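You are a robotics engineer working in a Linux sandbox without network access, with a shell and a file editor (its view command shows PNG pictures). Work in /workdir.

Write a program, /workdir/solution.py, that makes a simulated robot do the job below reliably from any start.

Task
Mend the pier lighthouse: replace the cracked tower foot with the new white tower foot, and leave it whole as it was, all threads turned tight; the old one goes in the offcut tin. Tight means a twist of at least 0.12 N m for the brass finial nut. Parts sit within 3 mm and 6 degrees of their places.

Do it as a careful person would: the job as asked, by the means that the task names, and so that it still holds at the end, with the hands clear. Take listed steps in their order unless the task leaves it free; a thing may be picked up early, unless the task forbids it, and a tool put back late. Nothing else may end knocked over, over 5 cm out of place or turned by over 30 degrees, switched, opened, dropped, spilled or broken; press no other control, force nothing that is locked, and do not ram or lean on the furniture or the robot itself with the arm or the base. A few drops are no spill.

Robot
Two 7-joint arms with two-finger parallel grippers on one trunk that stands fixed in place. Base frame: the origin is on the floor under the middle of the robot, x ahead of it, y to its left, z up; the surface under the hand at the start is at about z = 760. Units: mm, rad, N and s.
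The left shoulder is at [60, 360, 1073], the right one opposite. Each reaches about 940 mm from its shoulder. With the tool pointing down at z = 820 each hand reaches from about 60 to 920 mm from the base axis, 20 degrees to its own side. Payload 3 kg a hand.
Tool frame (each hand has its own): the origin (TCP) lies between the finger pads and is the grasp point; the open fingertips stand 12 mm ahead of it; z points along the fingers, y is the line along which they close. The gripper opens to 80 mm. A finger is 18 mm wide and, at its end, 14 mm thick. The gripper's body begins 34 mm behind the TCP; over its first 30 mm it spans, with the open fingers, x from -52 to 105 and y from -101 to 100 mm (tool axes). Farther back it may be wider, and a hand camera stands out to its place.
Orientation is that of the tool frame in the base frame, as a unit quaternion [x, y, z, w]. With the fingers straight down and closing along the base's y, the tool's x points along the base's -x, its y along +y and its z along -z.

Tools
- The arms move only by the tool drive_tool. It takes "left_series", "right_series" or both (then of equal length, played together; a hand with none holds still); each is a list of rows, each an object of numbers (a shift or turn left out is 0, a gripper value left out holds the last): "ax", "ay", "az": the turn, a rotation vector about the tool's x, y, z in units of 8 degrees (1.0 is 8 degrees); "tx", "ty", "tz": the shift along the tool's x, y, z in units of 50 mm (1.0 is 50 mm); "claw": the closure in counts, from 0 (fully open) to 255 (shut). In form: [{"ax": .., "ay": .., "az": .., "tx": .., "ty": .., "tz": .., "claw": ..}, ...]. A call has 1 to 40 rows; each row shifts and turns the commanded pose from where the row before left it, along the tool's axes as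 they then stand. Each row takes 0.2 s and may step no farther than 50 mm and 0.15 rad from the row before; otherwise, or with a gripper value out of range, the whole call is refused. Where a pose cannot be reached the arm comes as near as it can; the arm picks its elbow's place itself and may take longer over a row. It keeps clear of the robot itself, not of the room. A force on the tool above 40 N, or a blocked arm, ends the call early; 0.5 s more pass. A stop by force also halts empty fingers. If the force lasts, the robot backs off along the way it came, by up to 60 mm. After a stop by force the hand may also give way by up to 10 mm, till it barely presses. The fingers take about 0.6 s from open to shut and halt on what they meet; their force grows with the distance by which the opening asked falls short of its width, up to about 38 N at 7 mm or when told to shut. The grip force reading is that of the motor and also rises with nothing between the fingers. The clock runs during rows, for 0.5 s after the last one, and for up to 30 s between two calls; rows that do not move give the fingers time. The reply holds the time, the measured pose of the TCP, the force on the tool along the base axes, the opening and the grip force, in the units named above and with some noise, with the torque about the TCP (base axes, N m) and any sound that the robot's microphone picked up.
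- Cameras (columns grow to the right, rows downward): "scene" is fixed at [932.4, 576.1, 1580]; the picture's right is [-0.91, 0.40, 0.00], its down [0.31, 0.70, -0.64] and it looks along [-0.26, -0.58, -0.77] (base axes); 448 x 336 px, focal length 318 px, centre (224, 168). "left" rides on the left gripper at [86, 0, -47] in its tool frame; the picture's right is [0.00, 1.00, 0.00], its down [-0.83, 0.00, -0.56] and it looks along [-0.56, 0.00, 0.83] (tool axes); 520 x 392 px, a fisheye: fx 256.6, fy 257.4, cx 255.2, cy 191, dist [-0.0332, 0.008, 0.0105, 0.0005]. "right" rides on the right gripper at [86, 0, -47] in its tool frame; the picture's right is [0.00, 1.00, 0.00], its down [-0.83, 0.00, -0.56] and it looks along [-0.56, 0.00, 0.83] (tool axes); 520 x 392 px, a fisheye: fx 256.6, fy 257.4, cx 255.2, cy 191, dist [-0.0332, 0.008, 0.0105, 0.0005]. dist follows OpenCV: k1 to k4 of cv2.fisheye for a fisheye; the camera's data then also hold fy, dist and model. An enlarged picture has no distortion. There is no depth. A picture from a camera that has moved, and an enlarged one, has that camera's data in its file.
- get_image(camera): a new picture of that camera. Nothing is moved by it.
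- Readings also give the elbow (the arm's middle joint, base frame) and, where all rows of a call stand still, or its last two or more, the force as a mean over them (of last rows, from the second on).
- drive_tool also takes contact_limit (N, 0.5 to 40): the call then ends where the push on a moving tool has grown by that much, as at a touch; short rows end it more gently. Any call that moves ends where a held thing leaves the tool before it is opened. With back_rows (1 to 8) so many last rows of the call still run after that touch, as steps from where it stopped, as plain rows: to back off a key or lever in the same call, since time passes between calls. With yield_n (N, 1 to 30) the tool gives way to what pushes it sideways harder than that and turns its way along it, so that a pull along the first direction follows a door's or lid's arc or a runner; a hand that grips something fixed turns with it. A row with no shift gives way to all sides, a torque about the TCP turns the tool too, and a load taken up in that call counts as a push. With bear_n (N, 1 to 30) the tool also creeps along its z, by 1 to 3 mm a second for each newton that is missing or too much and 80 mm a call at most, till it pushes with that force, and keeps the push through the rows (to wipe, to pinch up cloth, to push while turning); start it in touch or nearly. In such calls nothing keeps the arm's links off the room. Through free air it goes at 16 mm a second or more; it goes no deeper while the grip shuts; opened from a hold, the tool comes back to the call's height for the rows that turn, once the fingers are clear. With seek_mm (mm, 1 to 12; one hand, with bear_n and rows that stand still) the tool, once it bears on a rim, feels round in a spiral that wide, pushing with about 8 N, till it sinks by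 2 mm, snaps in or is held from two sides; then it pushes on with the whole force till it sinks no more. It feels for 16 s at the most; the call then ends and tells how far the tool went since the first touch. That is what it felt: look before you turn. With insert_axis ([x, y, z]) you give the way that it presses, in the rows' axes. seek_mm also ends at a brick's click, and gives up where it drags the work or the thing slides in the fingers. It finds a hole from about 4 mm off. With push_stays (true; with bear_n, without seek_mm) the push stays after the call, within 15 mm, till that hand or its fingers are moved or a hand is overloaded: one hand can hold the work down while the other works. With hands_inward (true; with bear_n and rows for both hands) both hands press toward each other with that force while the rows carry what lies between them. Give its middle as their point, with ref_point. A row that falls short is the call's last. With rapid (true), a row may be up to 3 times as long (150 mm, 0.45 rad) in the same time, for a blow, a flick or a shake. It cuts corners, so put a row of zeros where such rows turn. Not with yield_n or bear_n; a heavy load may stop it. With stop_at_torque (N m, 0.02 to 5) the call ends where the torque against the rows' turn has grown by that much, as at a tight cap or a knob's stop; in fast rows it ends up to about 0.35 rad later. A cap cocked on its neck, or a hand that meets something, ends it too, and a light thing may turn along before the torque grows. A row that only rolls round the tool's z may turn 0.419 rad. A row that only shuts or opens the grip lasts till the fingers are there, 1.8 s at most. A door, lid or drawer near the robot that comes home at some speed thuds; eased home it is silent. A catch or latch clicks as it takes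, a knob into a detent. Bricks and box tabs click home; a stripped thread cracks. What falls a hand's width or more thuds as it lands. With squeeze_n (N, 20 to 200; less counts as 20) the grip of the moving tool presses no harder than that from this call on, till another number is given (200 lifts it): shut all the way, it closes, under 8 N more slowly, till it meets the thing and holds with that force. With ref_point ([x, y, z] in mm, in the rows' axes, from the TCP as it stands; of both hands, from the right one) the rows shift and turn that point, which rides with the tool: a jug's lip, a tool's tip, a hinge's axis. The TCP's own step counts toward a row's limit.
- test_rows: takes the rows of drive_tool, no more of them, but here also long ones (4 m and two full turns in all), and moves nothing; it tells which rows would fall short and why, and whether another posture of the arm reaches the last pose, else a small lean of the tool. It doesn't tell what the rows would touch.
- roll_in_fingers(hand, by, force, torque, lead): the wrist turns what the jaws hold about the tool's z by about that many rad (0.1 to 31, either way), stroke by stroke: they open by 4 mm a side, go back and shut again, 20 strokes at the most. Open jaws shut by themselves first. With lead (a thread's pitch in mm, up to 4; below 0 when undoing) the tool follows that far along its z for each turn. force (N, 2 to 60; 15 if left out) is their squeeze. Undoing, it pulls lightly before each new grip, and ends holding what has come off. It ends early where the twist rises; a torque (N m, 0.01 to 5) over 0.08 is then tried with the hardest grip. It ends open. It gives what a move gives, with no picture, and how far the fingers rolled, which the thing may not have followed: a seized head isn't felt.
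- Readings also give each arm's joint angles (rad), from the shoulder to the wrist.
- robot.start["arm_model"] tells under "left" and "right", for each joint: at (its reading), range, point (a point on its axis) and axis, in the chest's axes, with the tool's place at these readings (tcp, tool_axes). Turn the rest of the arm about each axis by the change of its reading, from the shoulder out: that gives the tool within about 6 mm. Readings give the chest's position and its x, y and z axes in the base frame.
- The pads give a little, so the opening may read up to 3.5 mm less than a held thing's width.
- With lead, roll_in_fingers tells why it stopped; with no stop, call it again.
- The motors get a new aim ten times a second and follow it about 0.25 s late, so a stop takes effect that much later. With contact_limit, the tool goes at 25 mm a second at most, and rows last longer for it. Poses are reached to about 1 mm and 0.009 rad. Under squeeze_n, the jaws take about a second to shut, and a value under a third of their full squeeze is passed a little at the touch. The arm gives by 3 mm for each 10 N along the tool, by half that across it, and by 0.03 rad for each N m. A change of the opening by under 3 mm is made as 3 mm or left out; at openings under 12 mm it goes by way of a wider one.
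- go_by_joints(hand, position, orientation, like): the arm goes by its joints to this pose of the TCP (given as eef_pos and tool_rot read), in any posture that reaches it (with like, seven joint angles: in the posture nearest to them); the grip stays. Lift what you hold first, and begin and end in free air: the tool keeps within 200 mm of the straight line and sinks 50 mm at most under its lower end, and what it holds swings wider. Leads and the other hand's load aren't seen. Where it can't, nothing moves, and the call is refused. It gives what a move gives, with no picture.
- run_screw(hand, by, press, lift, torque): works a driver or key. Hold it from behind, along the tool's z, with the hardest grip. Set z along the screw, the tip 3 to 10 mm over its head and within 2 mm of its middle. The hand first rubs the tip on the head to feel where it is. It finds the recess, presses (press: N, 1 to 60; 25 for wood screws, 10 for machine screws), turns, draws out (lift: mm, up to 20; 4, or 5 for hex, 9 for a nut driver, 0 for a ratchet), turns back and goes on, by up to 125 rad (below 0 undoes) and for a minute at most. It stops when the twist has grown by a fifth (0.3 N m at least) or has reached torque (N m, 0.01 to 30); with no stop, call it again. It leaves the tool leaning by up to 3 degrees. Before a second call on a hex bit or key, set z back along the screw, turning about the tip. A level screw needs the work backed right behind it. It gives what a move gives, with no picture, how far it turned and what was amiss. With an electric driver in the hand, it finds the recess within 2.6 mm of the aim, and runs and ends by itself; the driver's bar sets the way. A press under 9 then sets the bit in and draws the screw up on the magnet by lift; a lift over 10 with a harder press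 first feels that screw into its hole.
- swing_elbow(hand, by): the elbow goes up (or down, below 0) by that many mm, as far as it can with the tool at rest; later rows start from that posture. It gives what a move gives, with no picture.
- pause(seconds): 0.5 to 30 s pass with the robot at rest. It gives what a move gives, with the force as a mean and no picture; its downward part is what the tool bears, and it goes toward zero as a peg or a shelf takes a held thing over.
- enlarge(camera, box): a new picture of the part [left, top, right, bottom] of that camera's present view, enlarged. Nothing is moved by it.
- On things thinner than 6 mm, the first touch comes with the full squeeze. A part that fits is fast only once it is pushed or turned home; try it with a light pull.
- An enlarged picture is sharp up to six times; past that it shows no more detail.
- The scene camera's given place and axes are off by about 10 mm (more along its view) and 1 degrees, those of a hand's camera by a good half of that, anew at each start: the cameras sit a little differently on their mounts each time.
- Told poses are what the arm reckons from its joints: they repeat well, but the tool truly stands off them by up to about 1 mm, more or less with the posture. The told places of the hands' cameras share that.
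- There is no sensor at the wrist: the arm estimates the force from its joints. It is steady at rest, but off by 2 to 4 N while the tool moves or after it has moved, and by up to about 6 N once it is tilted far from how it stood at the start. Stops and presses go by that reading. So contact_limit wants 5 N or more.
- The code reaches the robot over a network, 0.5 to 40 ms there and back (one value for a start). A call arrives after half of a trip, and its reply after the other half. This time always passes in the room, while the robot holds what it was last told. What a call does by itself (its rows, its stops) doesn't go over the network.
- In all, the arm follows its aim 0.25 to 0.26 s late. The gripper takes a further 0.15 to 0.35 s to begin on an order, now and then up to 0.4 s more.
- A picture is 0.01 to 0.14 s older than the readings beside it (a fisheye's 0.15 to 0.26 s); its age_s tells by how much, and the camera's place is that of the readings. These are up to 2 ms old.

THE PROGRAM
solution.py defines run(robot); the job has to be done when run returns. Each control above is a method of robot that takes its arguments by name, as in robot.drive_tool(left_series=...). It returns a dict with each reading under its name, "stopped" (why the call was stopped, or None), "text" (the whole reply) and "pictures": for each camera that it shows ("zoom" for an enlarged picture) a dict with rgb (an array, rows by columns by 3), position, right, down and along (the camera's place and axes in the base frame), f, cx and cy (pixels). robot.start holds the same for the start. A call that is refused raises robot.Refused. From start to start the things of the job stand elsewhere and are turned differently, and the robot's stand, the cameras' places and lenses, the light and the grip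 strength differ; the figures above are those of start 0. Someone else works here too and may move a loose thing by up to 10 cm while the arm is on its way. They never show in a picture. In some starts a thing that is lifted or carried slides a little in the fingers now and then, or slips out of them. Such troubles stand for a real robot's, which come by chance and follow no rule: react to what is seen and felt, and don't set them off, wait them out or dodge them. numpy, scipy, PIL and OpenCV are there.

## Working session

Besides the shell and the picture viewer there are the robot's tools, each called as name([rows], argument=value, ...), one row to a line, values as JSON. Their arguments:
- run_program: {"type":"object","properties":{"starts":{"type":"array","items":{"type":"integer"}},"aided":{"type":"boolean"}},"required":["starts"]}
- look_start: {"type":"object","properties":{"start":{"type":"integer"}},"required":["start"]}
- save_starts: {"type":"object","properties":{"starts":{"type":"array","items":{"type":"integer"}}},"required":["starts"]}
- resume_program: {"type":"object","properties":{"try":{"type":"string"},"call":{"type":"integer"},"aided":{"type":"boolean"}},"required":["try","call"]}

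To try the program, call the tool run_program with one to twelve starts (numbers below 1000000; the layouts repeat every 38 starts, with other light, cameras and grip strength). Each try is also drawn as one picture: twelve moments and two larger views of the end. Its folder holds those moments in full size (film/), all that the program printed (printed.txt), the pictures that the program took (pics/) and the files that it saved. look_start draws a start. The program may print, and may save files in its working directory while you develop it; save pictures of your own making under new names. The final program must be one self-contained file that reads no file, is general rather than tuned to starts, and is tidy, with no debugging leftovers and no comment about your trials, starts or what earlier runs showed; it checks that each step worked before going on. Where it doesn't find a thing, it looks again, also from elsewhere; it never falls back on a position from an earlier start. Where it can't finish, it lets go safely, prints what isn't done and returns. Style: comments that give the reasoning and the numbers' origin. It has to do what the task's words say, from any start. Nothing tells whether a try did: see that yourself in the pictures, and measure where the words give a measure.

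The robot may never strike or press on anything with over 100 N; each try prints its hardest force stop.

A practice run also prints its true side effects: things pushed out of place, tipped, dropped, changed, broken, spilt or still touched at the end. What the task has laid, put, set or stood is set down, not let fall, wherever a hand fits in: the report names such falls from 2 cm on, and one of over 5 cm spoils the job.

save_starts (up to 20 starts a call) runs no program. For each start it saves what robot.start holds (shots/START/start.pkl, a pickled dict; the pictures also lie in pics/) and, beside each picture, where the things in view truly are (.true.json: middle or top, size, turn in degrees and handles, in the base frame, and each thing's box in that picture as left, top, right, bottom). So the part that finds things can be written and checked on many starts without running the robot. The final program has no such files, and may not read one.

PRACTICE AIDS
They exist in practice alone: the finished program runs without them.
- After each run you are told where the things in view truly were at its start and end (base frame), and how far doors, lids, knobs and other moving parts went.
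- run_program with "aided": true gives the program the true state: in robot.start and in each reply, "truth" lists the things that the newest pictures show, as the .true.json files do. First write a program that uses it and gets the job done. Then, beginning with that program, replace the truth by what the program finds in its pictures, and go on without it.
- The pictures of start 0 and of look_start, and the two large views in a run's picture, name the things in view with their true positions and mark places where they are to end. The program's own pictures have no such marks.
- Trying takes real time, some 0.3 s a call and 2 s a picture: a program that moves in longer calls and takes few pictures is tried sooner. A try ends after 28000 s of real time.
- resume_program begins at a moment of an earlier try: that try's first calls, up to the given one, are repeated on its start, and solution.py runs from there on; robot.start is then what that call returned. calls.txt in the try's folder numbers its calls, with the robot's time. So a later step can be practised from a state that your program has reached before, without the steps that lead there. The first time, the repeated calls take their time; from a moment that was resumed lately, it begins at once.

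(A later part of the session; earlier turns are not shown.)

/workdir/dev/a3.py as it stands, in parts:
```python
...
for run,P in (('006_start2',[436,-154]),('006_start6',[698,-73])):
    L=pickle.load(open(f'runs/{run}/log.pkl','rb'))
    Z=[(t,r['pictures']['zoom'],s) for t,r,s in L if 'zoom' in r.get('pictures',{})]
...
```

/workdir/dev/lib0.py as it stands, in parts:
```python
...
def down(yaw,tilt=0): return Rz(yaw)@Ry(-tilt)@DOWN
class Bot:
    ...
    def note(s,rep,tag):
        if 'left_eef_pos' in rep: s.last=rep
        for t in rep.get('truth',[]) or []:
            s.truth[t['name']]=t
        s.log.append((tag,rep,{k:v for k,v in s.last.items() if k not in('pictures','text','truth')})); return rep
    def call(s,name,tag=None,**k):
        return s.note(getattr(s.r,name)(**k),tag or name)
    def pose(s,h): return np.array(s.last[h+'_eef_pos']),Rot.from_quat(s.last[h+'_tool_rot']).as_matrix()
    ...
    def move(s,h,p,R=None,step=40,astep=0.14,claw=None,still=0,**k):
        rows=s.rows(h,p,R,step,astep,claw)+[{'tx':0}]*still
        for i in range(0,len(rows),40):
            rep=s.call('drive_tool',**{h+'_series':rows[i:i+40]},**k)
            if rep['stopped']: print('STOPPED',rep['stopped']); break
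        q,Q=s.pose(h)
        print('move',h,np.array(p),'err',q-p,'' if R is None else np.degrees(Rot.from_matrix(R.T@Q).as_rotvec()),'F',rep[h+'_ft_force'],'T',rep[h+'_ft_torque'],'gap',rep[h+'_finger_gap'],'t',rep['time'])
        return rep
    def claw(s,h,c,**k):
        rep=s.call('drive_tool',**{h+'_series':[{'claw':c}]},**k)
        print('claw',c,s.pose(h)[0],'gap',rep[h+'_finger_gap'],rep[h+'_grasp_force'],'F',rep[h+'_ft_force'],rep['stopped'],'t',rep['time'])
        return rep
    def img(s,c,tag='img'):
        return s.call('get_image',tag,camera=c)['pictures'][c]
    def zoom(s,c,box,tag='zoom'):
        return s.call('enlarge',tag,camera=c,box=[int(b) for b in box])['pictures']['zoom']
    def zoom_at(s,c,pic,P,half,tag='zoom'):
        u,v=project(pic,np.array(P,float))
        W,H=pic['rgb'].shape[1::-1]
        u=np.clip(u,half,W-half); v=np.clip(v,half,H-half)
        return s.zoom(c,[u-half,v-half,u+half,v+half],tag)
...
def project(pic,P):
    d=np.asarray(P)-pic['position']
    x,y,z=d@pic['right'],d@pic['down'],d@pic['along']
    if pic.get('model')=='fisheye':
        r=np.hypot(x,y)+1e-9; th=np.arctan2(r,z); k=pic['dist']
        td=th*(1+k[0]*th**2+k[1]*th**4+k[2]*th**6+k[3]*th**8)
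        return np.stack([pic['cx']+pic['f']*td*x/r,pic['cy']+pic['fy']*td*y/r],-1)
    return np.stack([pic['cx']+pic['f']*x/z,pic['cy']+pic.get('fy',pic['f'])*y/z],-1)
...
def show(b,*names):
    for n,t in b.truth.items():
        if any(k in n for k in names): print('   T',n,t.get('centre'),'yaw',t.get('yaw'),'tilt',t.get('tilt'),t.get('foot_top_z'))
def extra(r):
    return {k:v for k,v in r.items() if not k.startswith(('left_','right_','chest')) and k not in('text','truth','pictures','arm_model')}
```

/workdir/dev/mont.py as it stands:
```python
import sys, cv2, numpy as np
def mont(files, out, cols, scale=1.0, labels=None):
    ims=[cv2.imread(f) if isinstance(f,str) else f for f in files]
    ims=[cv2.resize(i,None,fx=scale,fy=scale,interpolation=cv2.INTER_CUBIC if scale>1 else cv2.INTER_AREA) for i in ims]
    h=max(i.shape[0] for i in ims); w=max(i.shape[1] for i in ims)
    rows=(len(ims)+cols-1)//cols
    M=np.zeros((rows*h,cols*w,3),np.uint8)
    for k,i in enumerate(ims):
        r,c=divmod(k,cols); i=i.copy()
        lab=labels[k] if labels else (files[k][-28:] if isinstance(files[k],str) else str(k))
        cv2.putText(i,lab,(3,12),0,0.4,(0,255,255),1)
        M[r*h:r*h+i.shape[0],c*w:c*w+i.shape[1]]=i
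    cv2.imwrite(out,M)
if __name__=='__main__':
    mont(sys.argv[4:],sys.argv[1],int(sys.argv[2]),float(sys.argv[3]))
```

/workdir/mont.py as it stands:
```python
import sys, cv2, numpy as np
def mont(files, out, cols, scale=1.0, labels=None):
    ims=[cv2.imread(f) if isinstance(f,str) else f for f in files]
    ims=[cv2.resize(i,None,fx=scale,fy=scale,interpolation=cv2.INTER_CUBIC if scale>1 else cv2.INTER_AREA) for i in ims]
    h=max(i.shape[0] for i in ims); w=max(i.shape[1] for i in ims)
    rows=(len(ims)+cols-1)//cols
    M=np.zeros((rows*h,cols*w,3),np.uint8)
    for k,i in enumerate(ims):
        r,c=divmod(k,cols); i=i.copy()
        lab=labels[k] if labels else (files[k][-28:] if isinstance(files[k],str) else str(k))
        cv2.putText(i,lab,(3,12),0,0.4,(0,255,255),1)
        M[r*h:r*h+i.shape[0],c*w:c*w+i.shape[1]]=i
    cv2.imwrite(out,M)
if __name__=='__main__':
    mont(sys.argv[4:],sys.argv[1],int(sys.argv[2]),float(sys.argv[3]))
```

```bash
cd /workdir; cat > dev/a4.py <<'E'
import sys; sys.path.insert(0,'dev')
from lib0 import *
from mont import mont
import glob
L=pickle.load(open(sorted(glob.glob('runs/*_start6'))[-1]+'/log.pkl','rb'))
Z=[(t,r['pictures']['zoom'],s) for t,r,s in L if 'zoom' in r.get('pictures',{})]
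out=[]
for k,(t,z,s) in enumerate(Z):
    p=np.array(s['left_eef_pos']); R=Rot.from_quat(s['left_tool_rot']).as_matrix()
    sc=4.0 if k!=1 else 2.0
    n=800
    if t=='side':
        a0,b0=(-75,-150) if k==0 else (-150,-350)
        ax=(0,2)
    elif t=='under': a0,b0=-100,-90; ax=(1,0)
    else: a0,b0=-100,-150; ax=(1,2)
    a,b=np.meshgrid(a0+np.arange(n)/sc,b0+np.arange(n)/sc)
    X=np.zeros((n,n,3)); X[...,ax[0]]=a; X[...,ax[1]]=b
    if t=='front': X[...,0]=70
    if t=='back': X[...,0]=-45
    if t=='under': X[...,2]=-40
    uv=project(z,X@R.T+p).astype(np.float32)
    im=cv2.remap(z['rgb'][...,::-1].copy(),uv[...,0],uv[...,1],cv2.INTER_CUBIC)
    im=(255*(im/255.)**0.55).astype(np.uint8)
    st=20 if k!=1 else 50
    for g in range(-400,400,st):
        u=int((g-a0)*sc); v=int((g-b0)*sc)
        if 0<=u<n: im[::4,u]=(0,255,0); cv2.putText(im,str(g),(u+2,n-5),0,0.4,(0,255,255))
        if 0<=v<n: im[v,::4]=(0,255,0); cv2.putText(im,str(g),(2,v-2),0,0.4,(0,255,255))
    out.append(im)
mont(out[:4],'v/a.png',2,labels=[z[0] for z in Z])
mont(out[4:],'v/b.png',1)
E
python3 dev/a4.py
```

```text
(no output)
```

View /workdir/v/a.png

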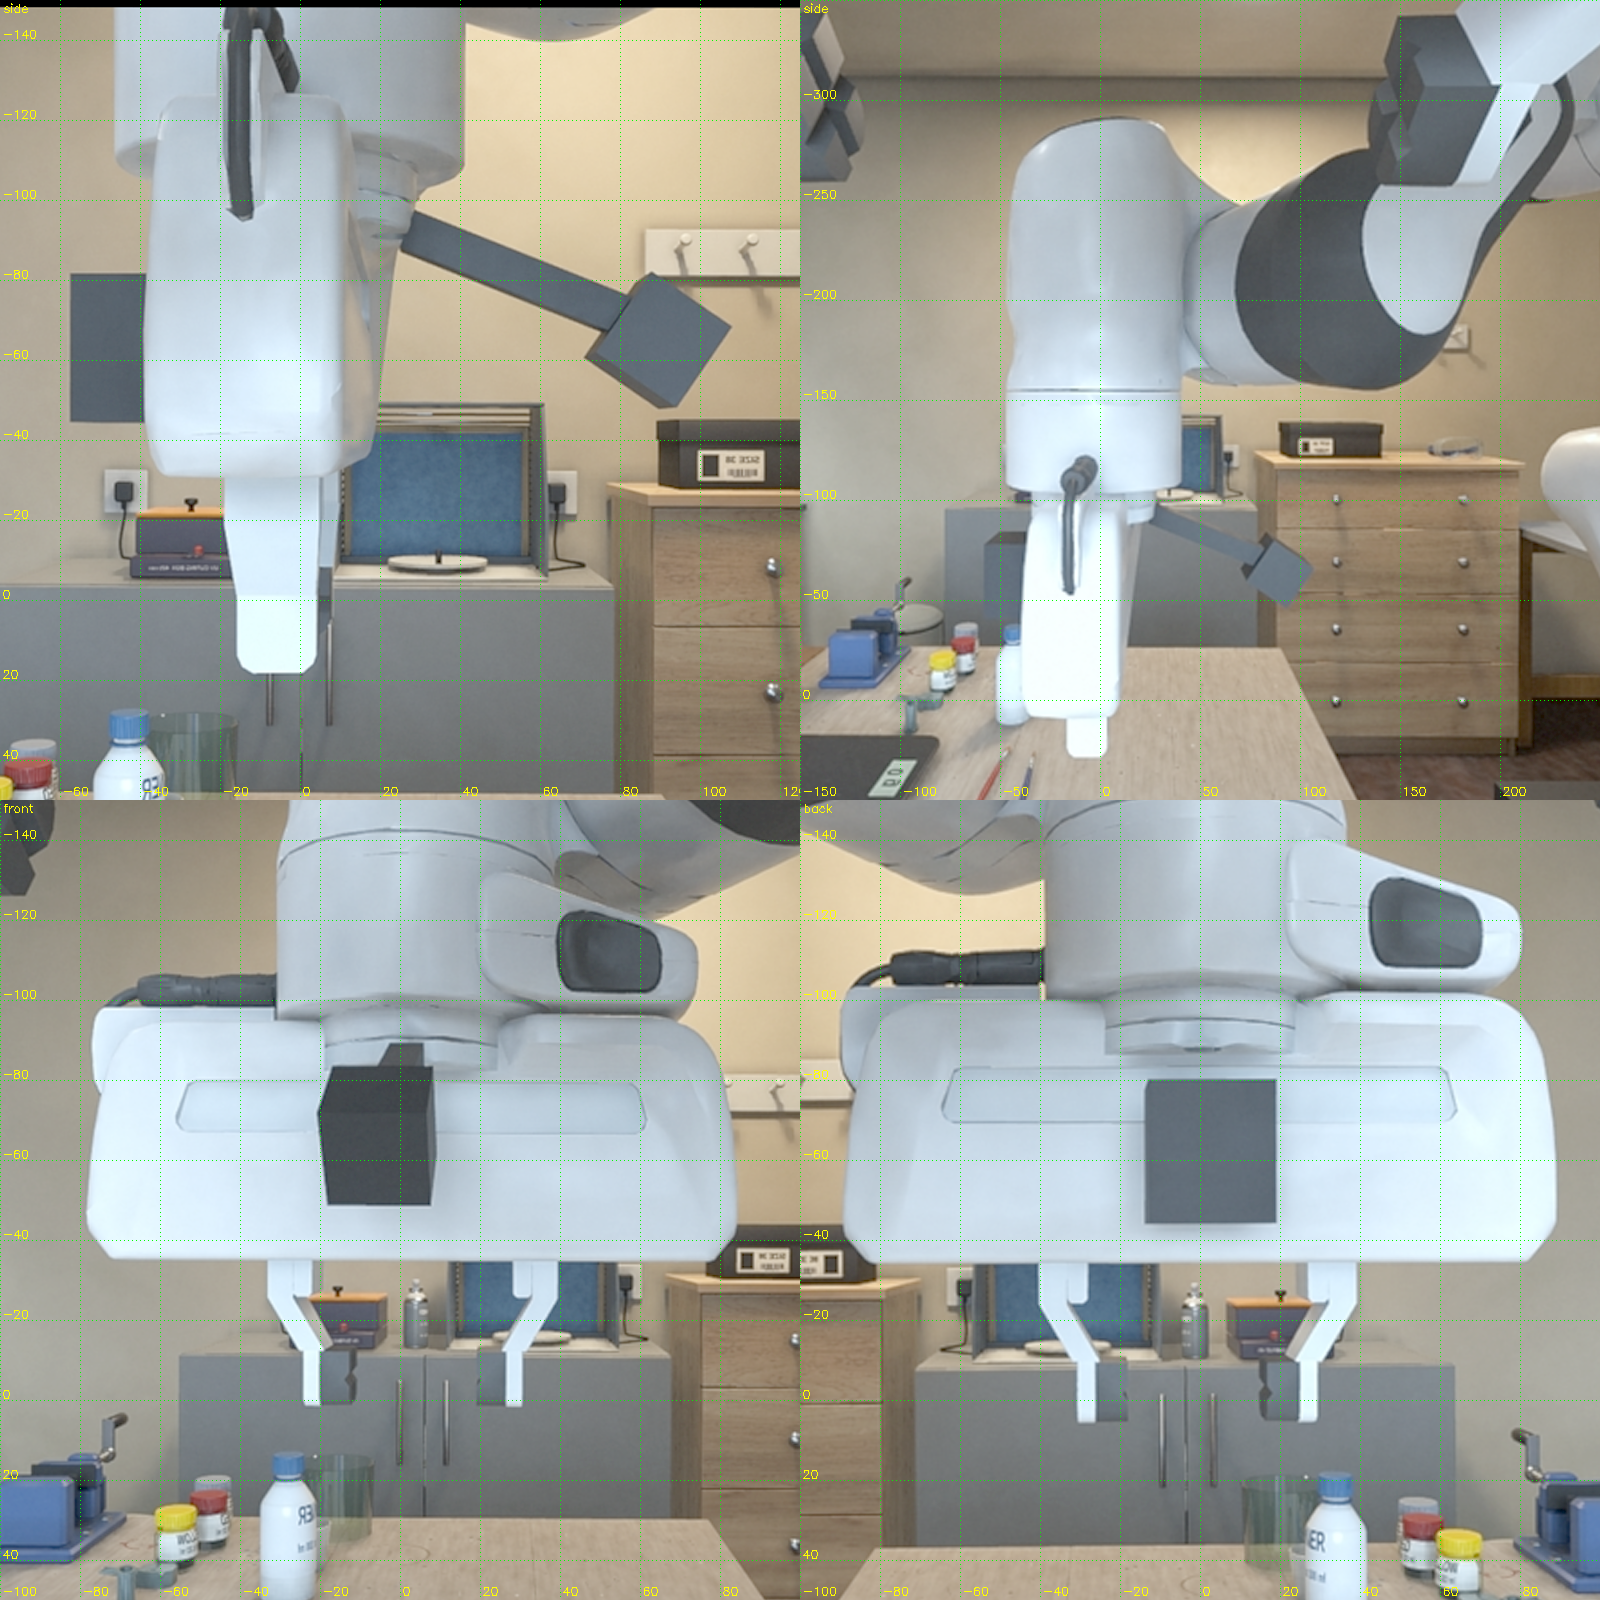

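```bash
cd /workdir; cat > dev/kin.py <<'E'
def skew(a): return np.array([[0,-a[2],a[1]],[a[2],0,-a[0]],[-a[1],a[0],0.]])
class Kin:
    def __init__(s,start,h):
        m=start['arm_model'][h]; c=np.array(start['chest position'])
        s.at=np.array(m['at']); s.lo,s.hi=np.array(m['range']).T
        s.pt=np.array(m['point'])+c; s.ax=np.array(m['axis']); s.ax/=np.linalg.norm(s.ax,axis=1)[:,None]
        s.tcp=np.array(m['tcp'])+c; s.R=np.array(m['tool_axes']).T
        s.K=[skew(a) for a in s.ax]; s.K2=[k@k for k in s.K]
    def fk(s,q):
        R=np.eye(3); t=np.zeros(3); P=[]; A=[]
        for i in range(7):
            P.append(R@s.pt[i]+t); A.append(R@s.ax[i])
            d=q[i]-s.at[i]; Q=np.eye(3)+np.sin(d)*s.K[i]+(1-np.cos(d))*s.K2[i]
            t=t+R@(s.pt[i]-Q@s.pt[i]); R=R@Q
        return R@s.tcp+t,R@s.R,np.array(P),np.array(A)
    def ik(s,p,R,q,n=60):
        q=np.array(q,float); mid=(s.lo+s.hi)/2; half=(s.hi-s.lo)/2
        for it in range(n):
            x,Q,P,A=s.fk(q)
            e=np.r_[(p-x)/300,cv2.Rodrigues(R@Q.T)[0][:,0]]
            J=np.vstack([np.cross(A,x-P).T/300,A.T])
            Ji=J.T@np.linalg.inv(J@J.T+1e-3*np.eye(6))
            u=(q-mid)/half
            g=-0.5*u**5; g[:3]+=np.cross(A[:3],P[3]-P[:3])[:,2]/1000
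            dq=Ji@e+((g-Ji@J@g) if it<n-10 else 0)
            q=np.clip(q+dq*min(1,0.5/np.abs(dq).max()),s.lo,s.hi)
        x,Q,P,A=s.fk(q)
        err=np.linalg.norm(p-x)+100*np.linalg.norm(cv2.Rodrigues(R@Q.T)[0])
        return q,err,np.minimum(q-s.lo,s.hi-q).min(),P
E
cat > dev/a5.py <<'E'
import sys; sys.path.insert(0,'dev')
from lib0 import *
exec(open('dev/kin.py').read())
s=pickle.load(open('shots/2/start.pkl','rb'))
L=pickle.load(open('runs/004_start2/log.pkl','rb'))
K=Kin(s,'right')
for t,r,l in L[1::5]:
    x,Q,_,_=K.fk(l['right_joint angles']); print(x-l['right_eef_pos'],Rot.from_matrix(Q.T@Rot.from_quat(l['right_tool_rot']).as_matrix()).as_rotvec())
yaws=range(-180,180,30)
print('yaw',list(yaws))
for p in ([362,-174,810],[362,-174,950],[436,-154,810],[442,52,810],[590,-60,810],[700,-59,810],[700,-59,950],[653,57,790],[801,-138,810],[801,-138,950],[915,-247,790],[925,-277,790],[947,-214,790],[600,-560,795],[700,-560,795],[600,-660,795]):
    o=[]
    for y in yaws:
        best=None
        for j7 in (-3,-0.8,1.5):
            q0=np.array([np.arctan2(p[1]+360,p[0]-60),0.2,0,2,0,1,j7])
            q,err,m,P=K.ik(np.array(p,float),down(y,-43),q0)
            if err<1 and (best is None or m>best[0]): best=(m,P[3][2],q[3])
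        o.append('    -    ' if best is None else '%.2f/%4d'%best[:2])
    print(p,' '.join(o))
E
time python3 dev/a5.py
```

```text
[ 0.159  0.725 -0.133] [ 0.001 -0.001  0.   ]
[-0.177  0.162  0.411] [0.001 0.    0.001]
[ 0.078 -0.169 -0.267] [ 0.     0.001 -0.   ]
[ 0.12  -0.196 -0.68 ] [ 0.003  0.001 -0.   ]
[0.038 0.449 0.057] [ 0.001 -0.    -0.001]
[ 0.461 -0.605  0.278] [ 0.    -0.001 -0.002]
yaw [-180, -150, -120, -90, -60, -30, 0, 30, 60, 90, 120, 150]
[362, -174, 810] 0.22/1377     -     0.21/1378 0.26/1373 0.39/1364 0.54/1351 0.66/1339 0.71/1334 0.67/1338 0.55/1349 0.40/1362 0.27/1373
[362, -174, 950] 0.06/1388 0.13/1375 0.08/1389 0.13/1394 0.32/1399 0.52/1394 0.67/1385 0.73/1381 0.69/1385 0.54/1393 0.34/1399 0.14/1396
[436, -154, 810] 0.42/1361 0.06/1303 0.43/1360 0.47/1355 0.61/1342 0.79/1324 0.94/1309 0.99/1303 0.93/1310 0.77/1326 0.60/1344 0.46/1356
[442, 52, 810] 0.82/1315 0.48/1311 0.39/1309 0.82/1316 0.92/1305 1.09/1278 0.97/1244 0.87/1217 0.86/1215 0.95/1239 1.08/1273 0.94/1302
[590, -60, 810] 0.86/1298 0.36/1253 0.89/1297 1.01/1291 1.04/1265 0.89/1224 0.74/1178 0.66/1154 0.75/1179 0.90/1225 1.05/1266 1.00/1292
[700, -59, 810] 0.84/1245 0.17/1224 0.94/1247 0.92/1231 0.75/1181     -         -         -         -     0.54/1115 0.82/1202 0.95/1240
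[700, -59, 950] 0.85/1318 0.54/1300 0.65/1317 0.87/1298 0.98/1247     -         -         -         -     0.75/1181 1.06/1268 1.22/1308
[653, 57, 790] 0.89/1223 0.21/1198 0.81/1221 0.87/1215 0.72/1172     -         -         -         -         -     0.64/1146 0.83/1205
[801, -138, 810] 0.73/1196 0.61/1193 0.79/1198 0.67/1156     -         -         -         -         -         -     0.65/1148 0.80/1196
[801, -138, 950] 0.78/1277 0.70/1242 0.59/1269 0.80/1227     -         -         -         -         -         -     0.88/1220 1.06/1270
[915, -247, 790] 0.46/1089 0.25/1045 0.24/1018     -         -         -         -         -         -         -         -     0.44/1081
[925, -277, 790] 0.43/1078 0.20/1073     -         -         -         -         -         -         -         -         -     0.40/1070
[947, -214, 790] 0.15/ 987     -         -         -         -         -         -         -         -         -         -         -    
[600, -560, 795] 0.53/1301 0.89/1301 1.03/1284 1.00/1253 0.87/1216 0.78/1191 0.80/1197 0.91/1229 1.04/1265 0.96/1292 0.88/1303 0.35/1285
[700, -560, 795] 0.71/1254 1.01/1257 0.93/1233 0.75/1182 0.45/1086     -         -     0.52/1109 0.79/1192 0.95/1239 1.02/1258 0.62/1248
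[600, -660, 795] 0.84/1285 1.05/1279 1.00/1253 0.85/1210 0.68/1159 0.59/1129 0.67/1156 0.84/1207 0.99/1251 1.05/1278 0.88/1285 0.35/1246<string>:26: RuntimeWarning: divide by zero encountered in scalar divide

real	0m5.752s
user	0m5.865s
sys	0m0.040s
```

```bash
cd /workdir; cat > dev/e5.py <<'E'
def spin(a,dz=0.):
    n=int(np.ceil(abs(a)/0.41))
    return [dict(az=float(np.degrees(a)/n/8),tz=float(dz/n/50))]*n
def cl(g): return int(round(255*(1-g/80)))
Z={'tx':0}
def main(b):
    h='right'
    P=np.array(b.truth['model pier']['centre'])
    b.move('left',[420,400,1100],down(0))
    b.move(h,[P[0],P[1],960],down(0),claw=cl(30))
    a=1.85-b.last['right_joint angles'][6]
    b.call('drive_tool',right_series=spin(a))
    y=-np.degrees(a)
    b.move(h,[P[0],P[1],915],down(y),step=15)
    b.move(h,[P[0],P[1],909],down(y),step=15,still=1)
    S=5.2; d=0.8*S/2/np.pi
    def st(tag,r): 
        print(tag,r['time'],b.pose(h)[0],r['right_joint angles'][6],r['right_finger_gap'],r['right_grasp_force'],r['right_ft_force'],r['right_ft_torque'],{k:v for k,v in extra(r).items() if k not in('time',) and 'allow' not in k})
    for i in range(16):
        if i==0:
            st('grip',b.call('drive_tool',right_series=[{'claw':255}]))
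            st('press',b.call('drive_tool',right_series=[Z]*4+spin(-1.0),bear_n=8)); show(b,'pier','nut')
            b.claw(h,cl(30)); b.move(h,[P[0],P[1],909]); b.call('drive_tool',right_series=spin(1.0))
        st('turn %d'%i,b.call('drive_tool',right_series=[{'claw':255}]+spin(-S,-d))); show(b,'pier','nut')
        if i>=6:
            st(' pull',b.call('drive_tool',right_series=[{'tz':-3/50},Z,Z])); show(b,'pier','nut')
            b.zoom(h,[195,250,315,370],'pull%d'%i)
            if b.truth['brass finial nut']['centre'][2]-b.truth['green roof']['centre'][2]>18+(i+1)*d+1.8: break
            b.call('drive_tool',right_series=[{'tz':3/50}])
        b.call('drive_tool',right_series=[{'claw':cl(30)}]+spin(S))
    b.move(h,[P[0],P[1],930]); b.call('drive_tool',right_series=spin(S-a))
    b.move(h,[P[0],P[1],932],down(0),still=2)
    pic=b.img(h); b.zoom_at(h,pic,[P[0],P[1],912],50,'nut_over')
    b.move(h,[380,-300,932],down(0)); b.move(h,[380,-300,785],down(0))
    st('set',b.move(h,[380,-300,765],down(0),step=2,contact_limit=5)); b.claw(h,cl(40)); show(b,'nut')
    b.move(h,[380,-300,830],down(0),still=2); pic=b.img(h); b.zoom_at(h,pic,[380,-300,770],45,'nut_table')
    R=down(0,-43)
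    b.move(h,[380,-300,950],R,claw=cl(66))
    for name,z0,gz,spot in (('roof',881,15.5,[380,-360]),('lantern',857,23,[380,-420]),('gallery',848,15.5,[380,-490]),('red',818,24,[380,-570]),('cracked',782,30,[400,-650])):
        P=np.array(b.truth['model pier']['centre'])
        b.move(h,[P[0],P[1],950],R,claw=cl(66))
        b.move(h,[P[0],P[1],z0+gz+6],R,step=15,contact_limit=8)
        b.move(h,[P[0],P[1],z0+gz],R,step=15,contact_limit=8)
        b.claw(h,255); show(b,name,'pier')
        pic=b.img(h); b.zoom_at(h,pic,[P[0],P[1],z0+gz-8],75,name+'_grip')
        b.move(h,[P[0],P[1],905+gz+12],R,step=12); show(b,name,'pier')
        b.move(h,[P[0]+33,P[1],905+gz+12],R,step=20,still=2)
        pic=b.img(h); b.zoom_at(h,pic,[P[0]+22,P[1],912],85,name+'_off')
        b.move(h,[*spot,905+gz+12],R); b.move(h,[*spot,760+gz+8],R)
        st('set',b.move(h,[*spot,760+gz-6],R,step=2,contact_limit=5)); b.claw(h,cl(66)); show(b,name)
        b.move(h,[*spot,760+gz+40],R,still=2); pic=b.img(h); b.zoom_at(h,pic,[*spot,770],55,name+'_table')
        b.move(h,[*spot,950],R)
    R=down(90,35); cam=np.array([P[0],P[1]-130,925]); b.move(h,cam-R@[86,0,-47.],R,still=2,claw=0)
    pic=b.img(h); b.zoom_at(h,pic,[P[0],P[1],898],30,'tip');b.zoom_at(h,pic,[P[0],P[1],840],110,'rod')
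E
cat dev/lib0.py dev/e5.py > solution.py
```

```text
(no output)
```

run_program(starts=[2], aided=true)

```text
start 2: the program ran to its end; ended at 203 s after 137 calls; force stops 0; side effects: none; picture: runs/008_start2/film.png
truly, at the start (base frame, mm): model pier middle [436.0, -154.0, 832.0], turned -92.0 degrees; white tower foot middle [509.0, -12.0, 778.0], turned -89.0 degrees; red tower top middle [436.0, -154.0, 833.0], turned -92.0 degrees; black gallery middle [436.0, -154.0, 856.0], turned -92.0 degrees; yellow lantern middle [436.0, -154.0, 869.0], turned -92.0 degrees; green roof middle [436.0, -154.0, 888.0], turned -92.0 degrees; brass finial nut middle [436.0, -154.0, 906.0], turned -92.0 degrees; cracked tower foot middle [436.0, -154.0, 800.0], turned -92.0 degrees; offcut tin top [600.0, -560.0, 761.0], turned -90.0 degrees; cork sanding block middle [540.0, -400.0, 772.0], turned -82.0 degrees; tiny jet middle [540.0, -228.0, 764.0], turned -90.0 degrees; spare runner middle [540.0, -230.0, 762.0], turned -90.0 degrees; frigate hull middle [530.0, 190.0, 769.0], turned -93.0 degrees; middle table drawer middle [417.0, -30.0, 654.0], slid to 0.0 (shut 0.0, open 310.0); destroyer hull middle [600.0, 200.0, 769.0], turned -78.0 degrees; dusting brush middle [515.0, -570.0, 776.0], turned -87.0 degrees
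truly, at the end (base frame, mm): model pier middle [436.0, -153.0, 832.0], turned -73.0 degrees; white tower foot middle [509.0, -12.0, 778.0], turned -89.0 degrees; red tower top middle [380.0, -570.0, 775.0], turned -73.0 degrees; black gallery middle [380.0, -490.0, 768.0], turned -73.0 degrees; yellow lantern middle [380.0, -419.0, 772.0], turned -72.0 degrees; green roof middle [381.0, -356.0, 767.0], turned -54.0 degrees; brass finial nut middle [379.0, -300.0, 770.0], turned -30.0 degrees; cracked tower foot middle [400.0, -651.0, 778.0], turned -73.0 degrees; offcut tin top [600.0, -560.0, 761.0], turned -90.0 degrees; tiny jet middle [540.0, -228.0, 764.0], turned -90.0 degrees; spare runner middle [540.0, -230.0, 762.0], turned -90.0 degrees; cork sanding block middle [540.0, -400.0, 772.0], turned -82.0 degrees; middle table drawer middle [417.0, -30.0, 654.0], slid to 0.0 (shut 0.0, open 310.0); blue detail brush middle [555.0, 419.0, 763.0], turned -93.0 degrees; red paint brush middle [595.0, 429.0, 763.0], turned -86.0 degrees; frigate hull middle [530.0, 190.0, 769.0], turned -93.0 degrees
truly, parts that move: middle table drawer slides from 0 (shut) to 310 (open) mm: 0 at the start, 0 to 0 on the way, 0 at the end; kitchen scale tare button slides from 0 (shut) to 2 (open) mm: -0 at the start, -0 to -0 on the way, -0 at the end; right table drawer slides from 0 (shut) to 310 (open) mm: 0 at the start, 0 to 0 on the way, 0 at the end
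 gap 65.5 t 175.4
move right [ 436. -153.  818.] err [ 0.7  0.5 -0.8] [ 0.339  0.071 -0.236] F [-1.5, -3.0, 1.4] T [0.31, -0.41, -0.19] gap 65.5 t 181.2
move right [ 436. -153.  812.] err [ 0.  -0.2  0.8] [-0.32   0.433 -0.126] F [-0.8, -1.4, 0.6] T [0.03, -0.13, -0.15] gap 65.5 t 181.9
claw 255 [ 435.7 -153.3  812.2] gap 40.2 33.6 F [-2.1, -2.2, 0.3] None t 183.5
   T model pier [436.0, -153.0, 832.0] yaw -73.0 tilt 0 [760.0, 905.0]
   T cracked tower foot [436.0, -153.0, 800.0] yaw -73.0 tilt 0 [782.0, 818.0]
move right [ 436. -153.  947.] err [-0.8  0.6 -0.4] [0.023 0.071 0.255] F [-2.0, -2.5, -0.6] T [0.21, -0.16, -0.22] gap 40.2 t 186.4
   T model pier [436.0, -153.0, 832.0] yaw -73.0 tilt 0 [760.0, 905.0]
   T cracked tower foot [435.0, -152.0, 935.0] yaw -73.0 tilt 1 [916.0, 953.0]
move right [ 469. -153.  947.] err [ 0.4 -0.5  0. ] [0.023 0.071 0.255] F [-2.0, -2.4, 0.9] T [0.22, -0.4, -0.15] gap 40.2 t 187.8
move right [ 400 -650  947] err [ 2.4  0.8 -0.8] [-0.023 -0.291 -0.255] F [0.2, -2.6, 0.2] T [0.25, -0.06, -0.22] gap 40.2 t 191.7
move right [ 400 -650  798] err [-0.3 -0.7 -0.3] [ 0.255 -0.185 -0.023] F [-2.6, -0.6, 0.2] T [0.1, -0.41, 0.09] gap 40.2 t 193.7
STOPPED stopped in row 6 (right hand): the force on the tool changed by as much as was asked; the commanded pose now lies on the row's line, as far along as the tool got
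move right [ 400 -650  784] err [-0.1 -0.9  6.4] [ 0.107 -0.185  0.042] F [-1.6, -3.1, 1.1] T [0.36, -0.28, -0.18] gap 40.2 t 195.5
set 195.5 [ 399.9 -650.9  790.4] -0.368 40.2 33.3 [-1.6, -3.1, 1.1] [0.36, -0.28, -0.18] {'stopped': "stopped in row 6 (right hand): the force on the tool changed by as much as was asked; the commanded pose now lies on the row's line, as far along as the tool got", 'stopped in row 6 (right hand)': "the force on the tool changed by as much as was asked; the commanded pose now lies on the row's line, as far along as the tool got"}
claw 45 [ 399.9 -650.9  790.4] gap 66.2 0.0 F [-1.4, -3.1, 1.0] None t 196.6
   T cracked tower foot [400.0, -651.0, 778.0] yaw -73.0 tilt 0 [760.0, 796.0]
move right [ 400 -650  830] err [ 0.3  1.2 -0.1] [-0.446  0.177  0.194] F [-0.6, -2.3, -0.2] T [0.28, -0.23, -0.29] gap 66.2 t 197.7
move right [ 400 -650  950] err [ 0.4 -1.   0.4] [-0.023 -0.078 -0.255] F [-0.5, -2.0, -0.6] T [0.05, -0.12, -0.15] gap 66.2 t 199.0
move right [ 436.    -185.595  935.827] err [-0.4   -0.305 -2.027] [-0.053  0.026  0.102] F [-2.6, -2.2, -1.4] T [0.39, -0.35, -0.25] gap 80.0 t 202.9
```

```bash
cd /workdir; grep -v "^move" runs/008*/printed.txt | cut -c1-260 | head -90
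```

```text
grip 10.3 [ 436.1 -153.9  908.9] 1.869 19.1 33.0 [0.8, -1.6, 0.0] [0.23, 0.08, 0.02] {'stopped': None}
press 12.3 [ 436.7 -154.2  909.2] 0.869 19.1 32.7 [-5.0, -4.3, 9.6] [0.07, -0.1, 0.14] {'stopped': None}
   T model pier [436.0, -154.0, 833.0] yaw -92.0 tilt 0 [760.0, 905.0]
   T brass finial nut [437.0, -154.0, 906.0] yaw -35.0 tilt 0 [896.0, 916.0]
claw 159 [ 436.4 -154.2  909.2] gap 29.9 0.2 F [-1.2, -1.4, 0.6] None t 13.8
turn 0 19.2 [ 435.9 -153.5  907.2] -3.302 19.1 33.1 [0.1, -0.2, 0.3] [0.4, -0.18, 0.06] {'stopped': None}
   T model pier [436.0, -153.0, 833.0] yaw -91.0 tilt 0 [760.0, 905.0]
   T brass finial nut [436.0, -153.0, 907.0] yaw -98.0 tilt 0 [897.0, 917.0]
turn 1 26.4 [ 436.2 -153.7  908.2] -3.302 18.6 32.9 [-1.0, -1.9, -2.0] [0.26, -0.3, -0.03] {'stopped': None}
   T model pier [436.0, -153.0, 832.0] yaw -91.0 tilt 0 [760.0, 905.0]
   T brass finial nut [436.0, -153.0, 907.0] yaw -160.0 tilt 0 [897.0, 917.0]
turn 2 33.7 [ 436.2 -153.6  909. ] -3.297 19.1 33.2 [-2.2, -0.9, -0.6] [0.31, -0.43, 0.17] {'stopped': None}
   T model pier [436.0, -153.0, 832.0] yaw -91.0 tilt 0 [760.0, 905.0]
   T brass finial nut [436.0, -153.0, 908.0] yaw 138.0 tilt 0 [898.0, 918.0]
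turn 3 41.1 [ 435.8 -153.2  910.5] -3.297 19.1 32.7 [-0.6, -0.5, 0.4] [0.27, -0.02, 0.0] {'stopped': None}
   T model pier [436.0, -153.0, 832.0] yaw -90.0 tilt 0 [760.0, 905.0]
   T brass finial nut [436.0, -153.0, 909.0] yaw 75.0 tilt 0 [899.0, 919.0]
turn 4 49.3 [ 436.1 -153.2  912. ] -3.293 18.9 33.5 [-1.6, -1.7, -3.6] [0.27, -0.24, -0.06] {'stopped': None}
   T model pier [435.0, -153.0, 833.0] yaw -88.0 tilt 0 [761.0, 906.0]
   T brass finial nut [436.0, -153.0, 910.0] yaw 13.0 tilt 0 [900.0, 920.0]
turn 5 57.4 [ 435.9 -153.8  912.5] -3.293 19.1 32.6 [0.9, -1.2, -1.7] [0.09, -0.13, -0.03] {'stopped': None}
   T model pier [436.0, -153.0, 832.0] yaw -83.0 tilt 0 [760.0, 905.0]
   T brass finial nut [436.0, -153.0, 910.0] yaw -49.0 tilt 0 [900.0, 920.0]
turn 6 65.4 [ 435.6 -153.4  914.4] -3.295 19.1 32.8 [-0.2, -1.0, -0.7] [0.3, 0.06, 0.01] {'stopped': None}
   T model pier [436.0, -153.0, 833.0] yaw -73.0 tilt 0 [760.0, 906.0]
   T brass finial nut [436.0, -153.0, 911.0] yaw -111.0 tilt 0 [901.0, 921.0]
 pull 66.5 [ 435.6 -153.3  917.6] -3.297 19.1 33.0 [-0.2, -1.5, -4.8] [0.28, -0.17, -0.01] {'stopped': None}
   T model pier [436.0, -153.0, 837.0] yaw -73.0 tilt 0 [764.0, 909.0]
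   T brass finial nut [436.0, -153.0, 915.0] yaw -111.0 tilt 0 [904.0, 925.0]
turn 7 75.8 [ 435.6 -153.4  915.6] -3.292 19.1 33.2 [-2.4, -0.6, -0.9] [0.16, -0.45, 0.0] {'stopped': None}
   T model pier [436.0, -153.0, 832.0] yaw -73.0 tilt 0 [760.0, 905.0]
   T brass finial nut [436.0, -153.0, 911.0] yaw -173.0 tilt 0 [901.0, 922.0]
 pull 76.9 [ 435.7 -153.6  919.2] -3.292 19.1 33.1 [-0.7, -0.3, 0.1] [-0.01, -0.16, 0.01] {'stopped': None}
   T model pier [436.0, -153.0, 832.0] yaw -73.0 tilt 0 [760.0, 905.0]
   T brass finial nut [436.0, -153.0, 915.0] yaw -173.0 tilt 0 [905.0, 925.0]
STOPPED stopped in row 7 (right hand): the force on the tool changed by as much as was asked; the commanded pose now lies on the row's line, as far along as the tool got
set 86.0 [ 380.  -300.5  774.1] 0.323 19.1 33.2 [-1.8, -0.4, 0.8] [0.09, -0.18, -0.04] {'stopped': "stopped in row 7 (right hand): the force on the tool changed by as much as was asked; the commanded pose now lies on the row's line, as far along as the tool go
claw 128 [ 380.  -300.5  774.1] gap 40.0 0.0 F [-1.4, -0.4, -0.1] None t 87.1
   T brass finial nut [379.0, -300.0, 770.0] yaw -30.0 tilt 0 [760.0, 780.0]
claw 255 [ 435.9 -153.4  896. ] gap 32.7 33.5 F [-2.0, -1.5, -0.4] None t 96.3
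   T model pier [436.0, -153.0, 832.0] yaw -73.0 tilt 0 [760.0, 905.0]
   T green roof [436.0, -153.0, 889.0] yaw -54.0 tilt 1 [881.0, 897.0]
   T model pier [436.0, -153.0, 832.0] yaw -73.0 tilt 0 [760.0, 905.0]
   T green roof [437.0, -153.0, 926.0] yaw -54.0 tilt 1 [919.0, 934.0]
STOPPED stopped in row 7 (right hand): the force on the tool changed by as much as was asked; the commanded pose now lies on the row's line, as far along as the tool got
set 104.2 [ 380.1 -359.3  774.9] 0.031 32.7 33.4 [-1.5, -1.1, 2.6] [0.07, -0.47, 0.01] {'stopped': "stopped in row 7 (right hand): the force on the tool changed by as much as was asked; the commanded pose now lies on the row's line, as far along as the tool go
claw 45 [ 380.1 -359.3  774.9] gap 65.8 0.1 F [-1.5, -0.8, 3.0] None t 105.5
   T green roof [381.0, -359.0, 767.0] yaw -54.0 tilt 0 [760.0, 775.0]
claw 255 [ 436.2 -153.2  880.1] gap 24.8 33.0 F [-2.9, -0.7, 1.6] None t 116.7
   T model pier [436.0, -153.0, 832.0] yaw -73.0 tilt 0 [760.0, 905.0]
   T yellow lantern [436.0, -153.0, 869.0] yaw -72.0 tilt 0 [857.0, 881.0]
   T model pier [436.0, -153.0, 832.0] yaw -73.0 tilt 0 [760.0, 905.0]
   T yellow lantern [435.0, -153.0, 930.0] yaw -72.0 tilt 0 [918.0, 942.0]
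STOPPED stopped in row 6 (right hand): the force on the tool changed by as much as was asked; the commanded pose now lies on the row's line, as far along as the tool got
set 124.8 [ 379.9 -419.5  783.2] -0.052 24.6 33.0 [-1.9, -1.6, 2.5] [0.17, -0.31, -0.11] {'stopped': "stopped in row 6 (right hand): the force on the tool changed by as much as was asked; the commanded pose now lies on the row's line, as far along as the tool 
claw 45 [ 380.  -419.5  783.4] gap 65.8 0.0 F [-0.8, -1.3, 1.9] None t 126.0
   T yellow lantern [380.0, -419.0, 772.0] yaw -72.0 tilt 0 [760.0, 784.0]
claw 255 [ 435.6 -153.2  863.4] gap 44.9 32.6 F [-1.4, -1.0, 2.3] None t 136.4
   T model pier [436.0, -153.0, 832.0] yaw -73.0 tilt 0 [760.0, 905.0]
   T black gallery [436.0, -153.0, 856.0] yaw -73.0 tilt 0 [848.0, 864.0]
   T model pier [436.0, -153.0, 832.0] yaw -73.0 tilt 0 [760.0, 905.0]
   T black gallery [436.0, -153.0, 926.0] yaw -73.0 tilt 0 [918.0, 934.0]
STOPPED stopped in row 6 (right hand): the force on the tool changed by as much as was asked; the commanded pose now lies on the row's line, as far along as the tool got
set 146.4 [ 379.7 -490.3  775.5] -0.138 44.9 32.9 [-0.8, -2.5, 2.0] [0.16, -0.28, -0.06] {'stopped': "stopped in row 6 (right hand): the force on the tool changed by as much as was asked; the commanded pose now lies on the row's line, as far along as the tool 
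claw 45 [ 379.8 -490.3  775.4] gap 65.8 0.1 F [-1.5, -1.7, 1.8] None t 147.5
   T black gallery [380.0, -490.0, 768.0] yaw -73.0 tilt 0 [760.0, 775.0]
claw 255 [ 436.4 -153.1  842.4] gap 33.6 33.1 F [-1.8, 0.1, 1.1] None t 159.4
   T model pier [436.0, -153.0, 832.0] yaw -73.0 tilt 0 [760.0, 905.0]
   T red tower top [436.0, -153.0, 833.0] yaw -73.0 tilt 0 [818.0, 848.0]
   T red paint brush [595.0, 429.0, 763.0] yaw -86.0 tilt 0 [760.0, 767.0]
   T model pier [436.0, -153.0, 832.0] yaw -73.0 tilt 0 [760.0, 905.0]
   T red tower top [435.0, -153.0, 932.0] yaw -72.0 tilt 0 [916.0, 947.0]
   T red paint brush [595.0, 429.0, 763.0] yaw -86.0 tilt 0 [760.0, 767.0]
STOPPED stopped in row 7 (right hand): the force on the tool changed by as much as was asked; the commanded pose now lies on the row's line, as far along as the tool got
set 169.0 [ 380.5 -569.8  784.1] -0.255 33.6 33.6 [-2.2, -2.7, 0.9] [0.37, -0.13, -0.29] {'stopped': "stopped in row 7 (right hand): the force on the tool changed by as much as was asked; the commanded pose now lies on the row's line, as far along as the tool 
claw 45 [ 380.5 -569.8  784.1] gap 65.5 0.0 F [-2.3, -2.6, 0.7] None t 170.1
   T red tower top [380.0, -570.0, 775.0] yaw -73.0 tilt 0 [760.0, 790.0]
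   T red paint brush [595.0, 429.0, 763.0] yaw -86.0 tilt 0 [760.0, 767.0]
claw 255 [ 435.7 -153.3  812.2] gap 40.2 33.6 F [-2.1, -2.2, 0.3] None t 183.5
   T model pier [436.0, -153.0, 832.0] yaw -73.0 tilt 0 [760.0, 905.0]
   T cracked tower foot [436.0, -153.0, 800.0] yaw -73.0 tilt 0 [782.0, 818.0]
   T model pier [436.0, -153.0, 832.0] yaw -73.0 tilt 0 [760.0, 905.0]
   T cracked tower foot [435.0, -152.0, 935.0] yaw -73.0 tilt 1 [916.0, 953.0]
STOPPED stopped in row 6 (right hand): the force on the tool changed by as much as was asked; the commanded pose now lies on the row's line, as far along as the tool got
set 195.5 [ 399.9 -650.9  790.4] -0.368 40.2 33.3 [-1.6, -3.1, 1.1] [0.36, -0.28, -0.18] {'stopped': "stopped in row 6 (right hand): the force on the tool changed by as much as was asked; the commanded pose now lies on the row's line, as far along as the tool 
claw 45 [ 399.9 -650.9  790.4] gap 66.2 0.0 F [-1.4, -3.1, 1.0] None t 196.6
   T cracked tower foot [400.0, -651.0, 778.0] yaw -73.0 tilt 0 [760.0, 796.0]
```

```bash
cd /workdir; cat > dev/showlog.py <<'E'
import sys,pickle,re; sys.path.insert(0,'dev')
from mont import mont
L=pickle.load(open(sys.argv[1]+'/log.pkl','rb'))
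Z=[(f'{i}:{e[0]}',p['rgb'][...,::-1]) for i,e in enumerate(L) for p in e[1].get('pictures',{}).values() if re.search(sys.argv[2],f'{i}:{e[0]}')]
print([z[0] for z in Z])
mont([z[1] for z in Z],'v/a.png',int(sys.argv[3]),float(sys.argv[4]),[z[0] for z in Z])
E
python3 dev/showlog.py runs/008_start2 'pull|_|tip|rod' 5 0.75
```

```text
['25:pull6', '30:pull7', '35:nut_over', '42:nut_table', '49:roof_grip', '53:roof_off', '60:roof_table', '67:lantern_grip', '71:lantern_off', '78:lantern_table', '85:gallery_grip', '89:gallery_off', '96:gallery_table', '103:red_grip', '107:red_off', '114:red_table', '121:cracked_grip', '125:cracked_off', '132:cracked_table', '136:tip', '137:rod']
```

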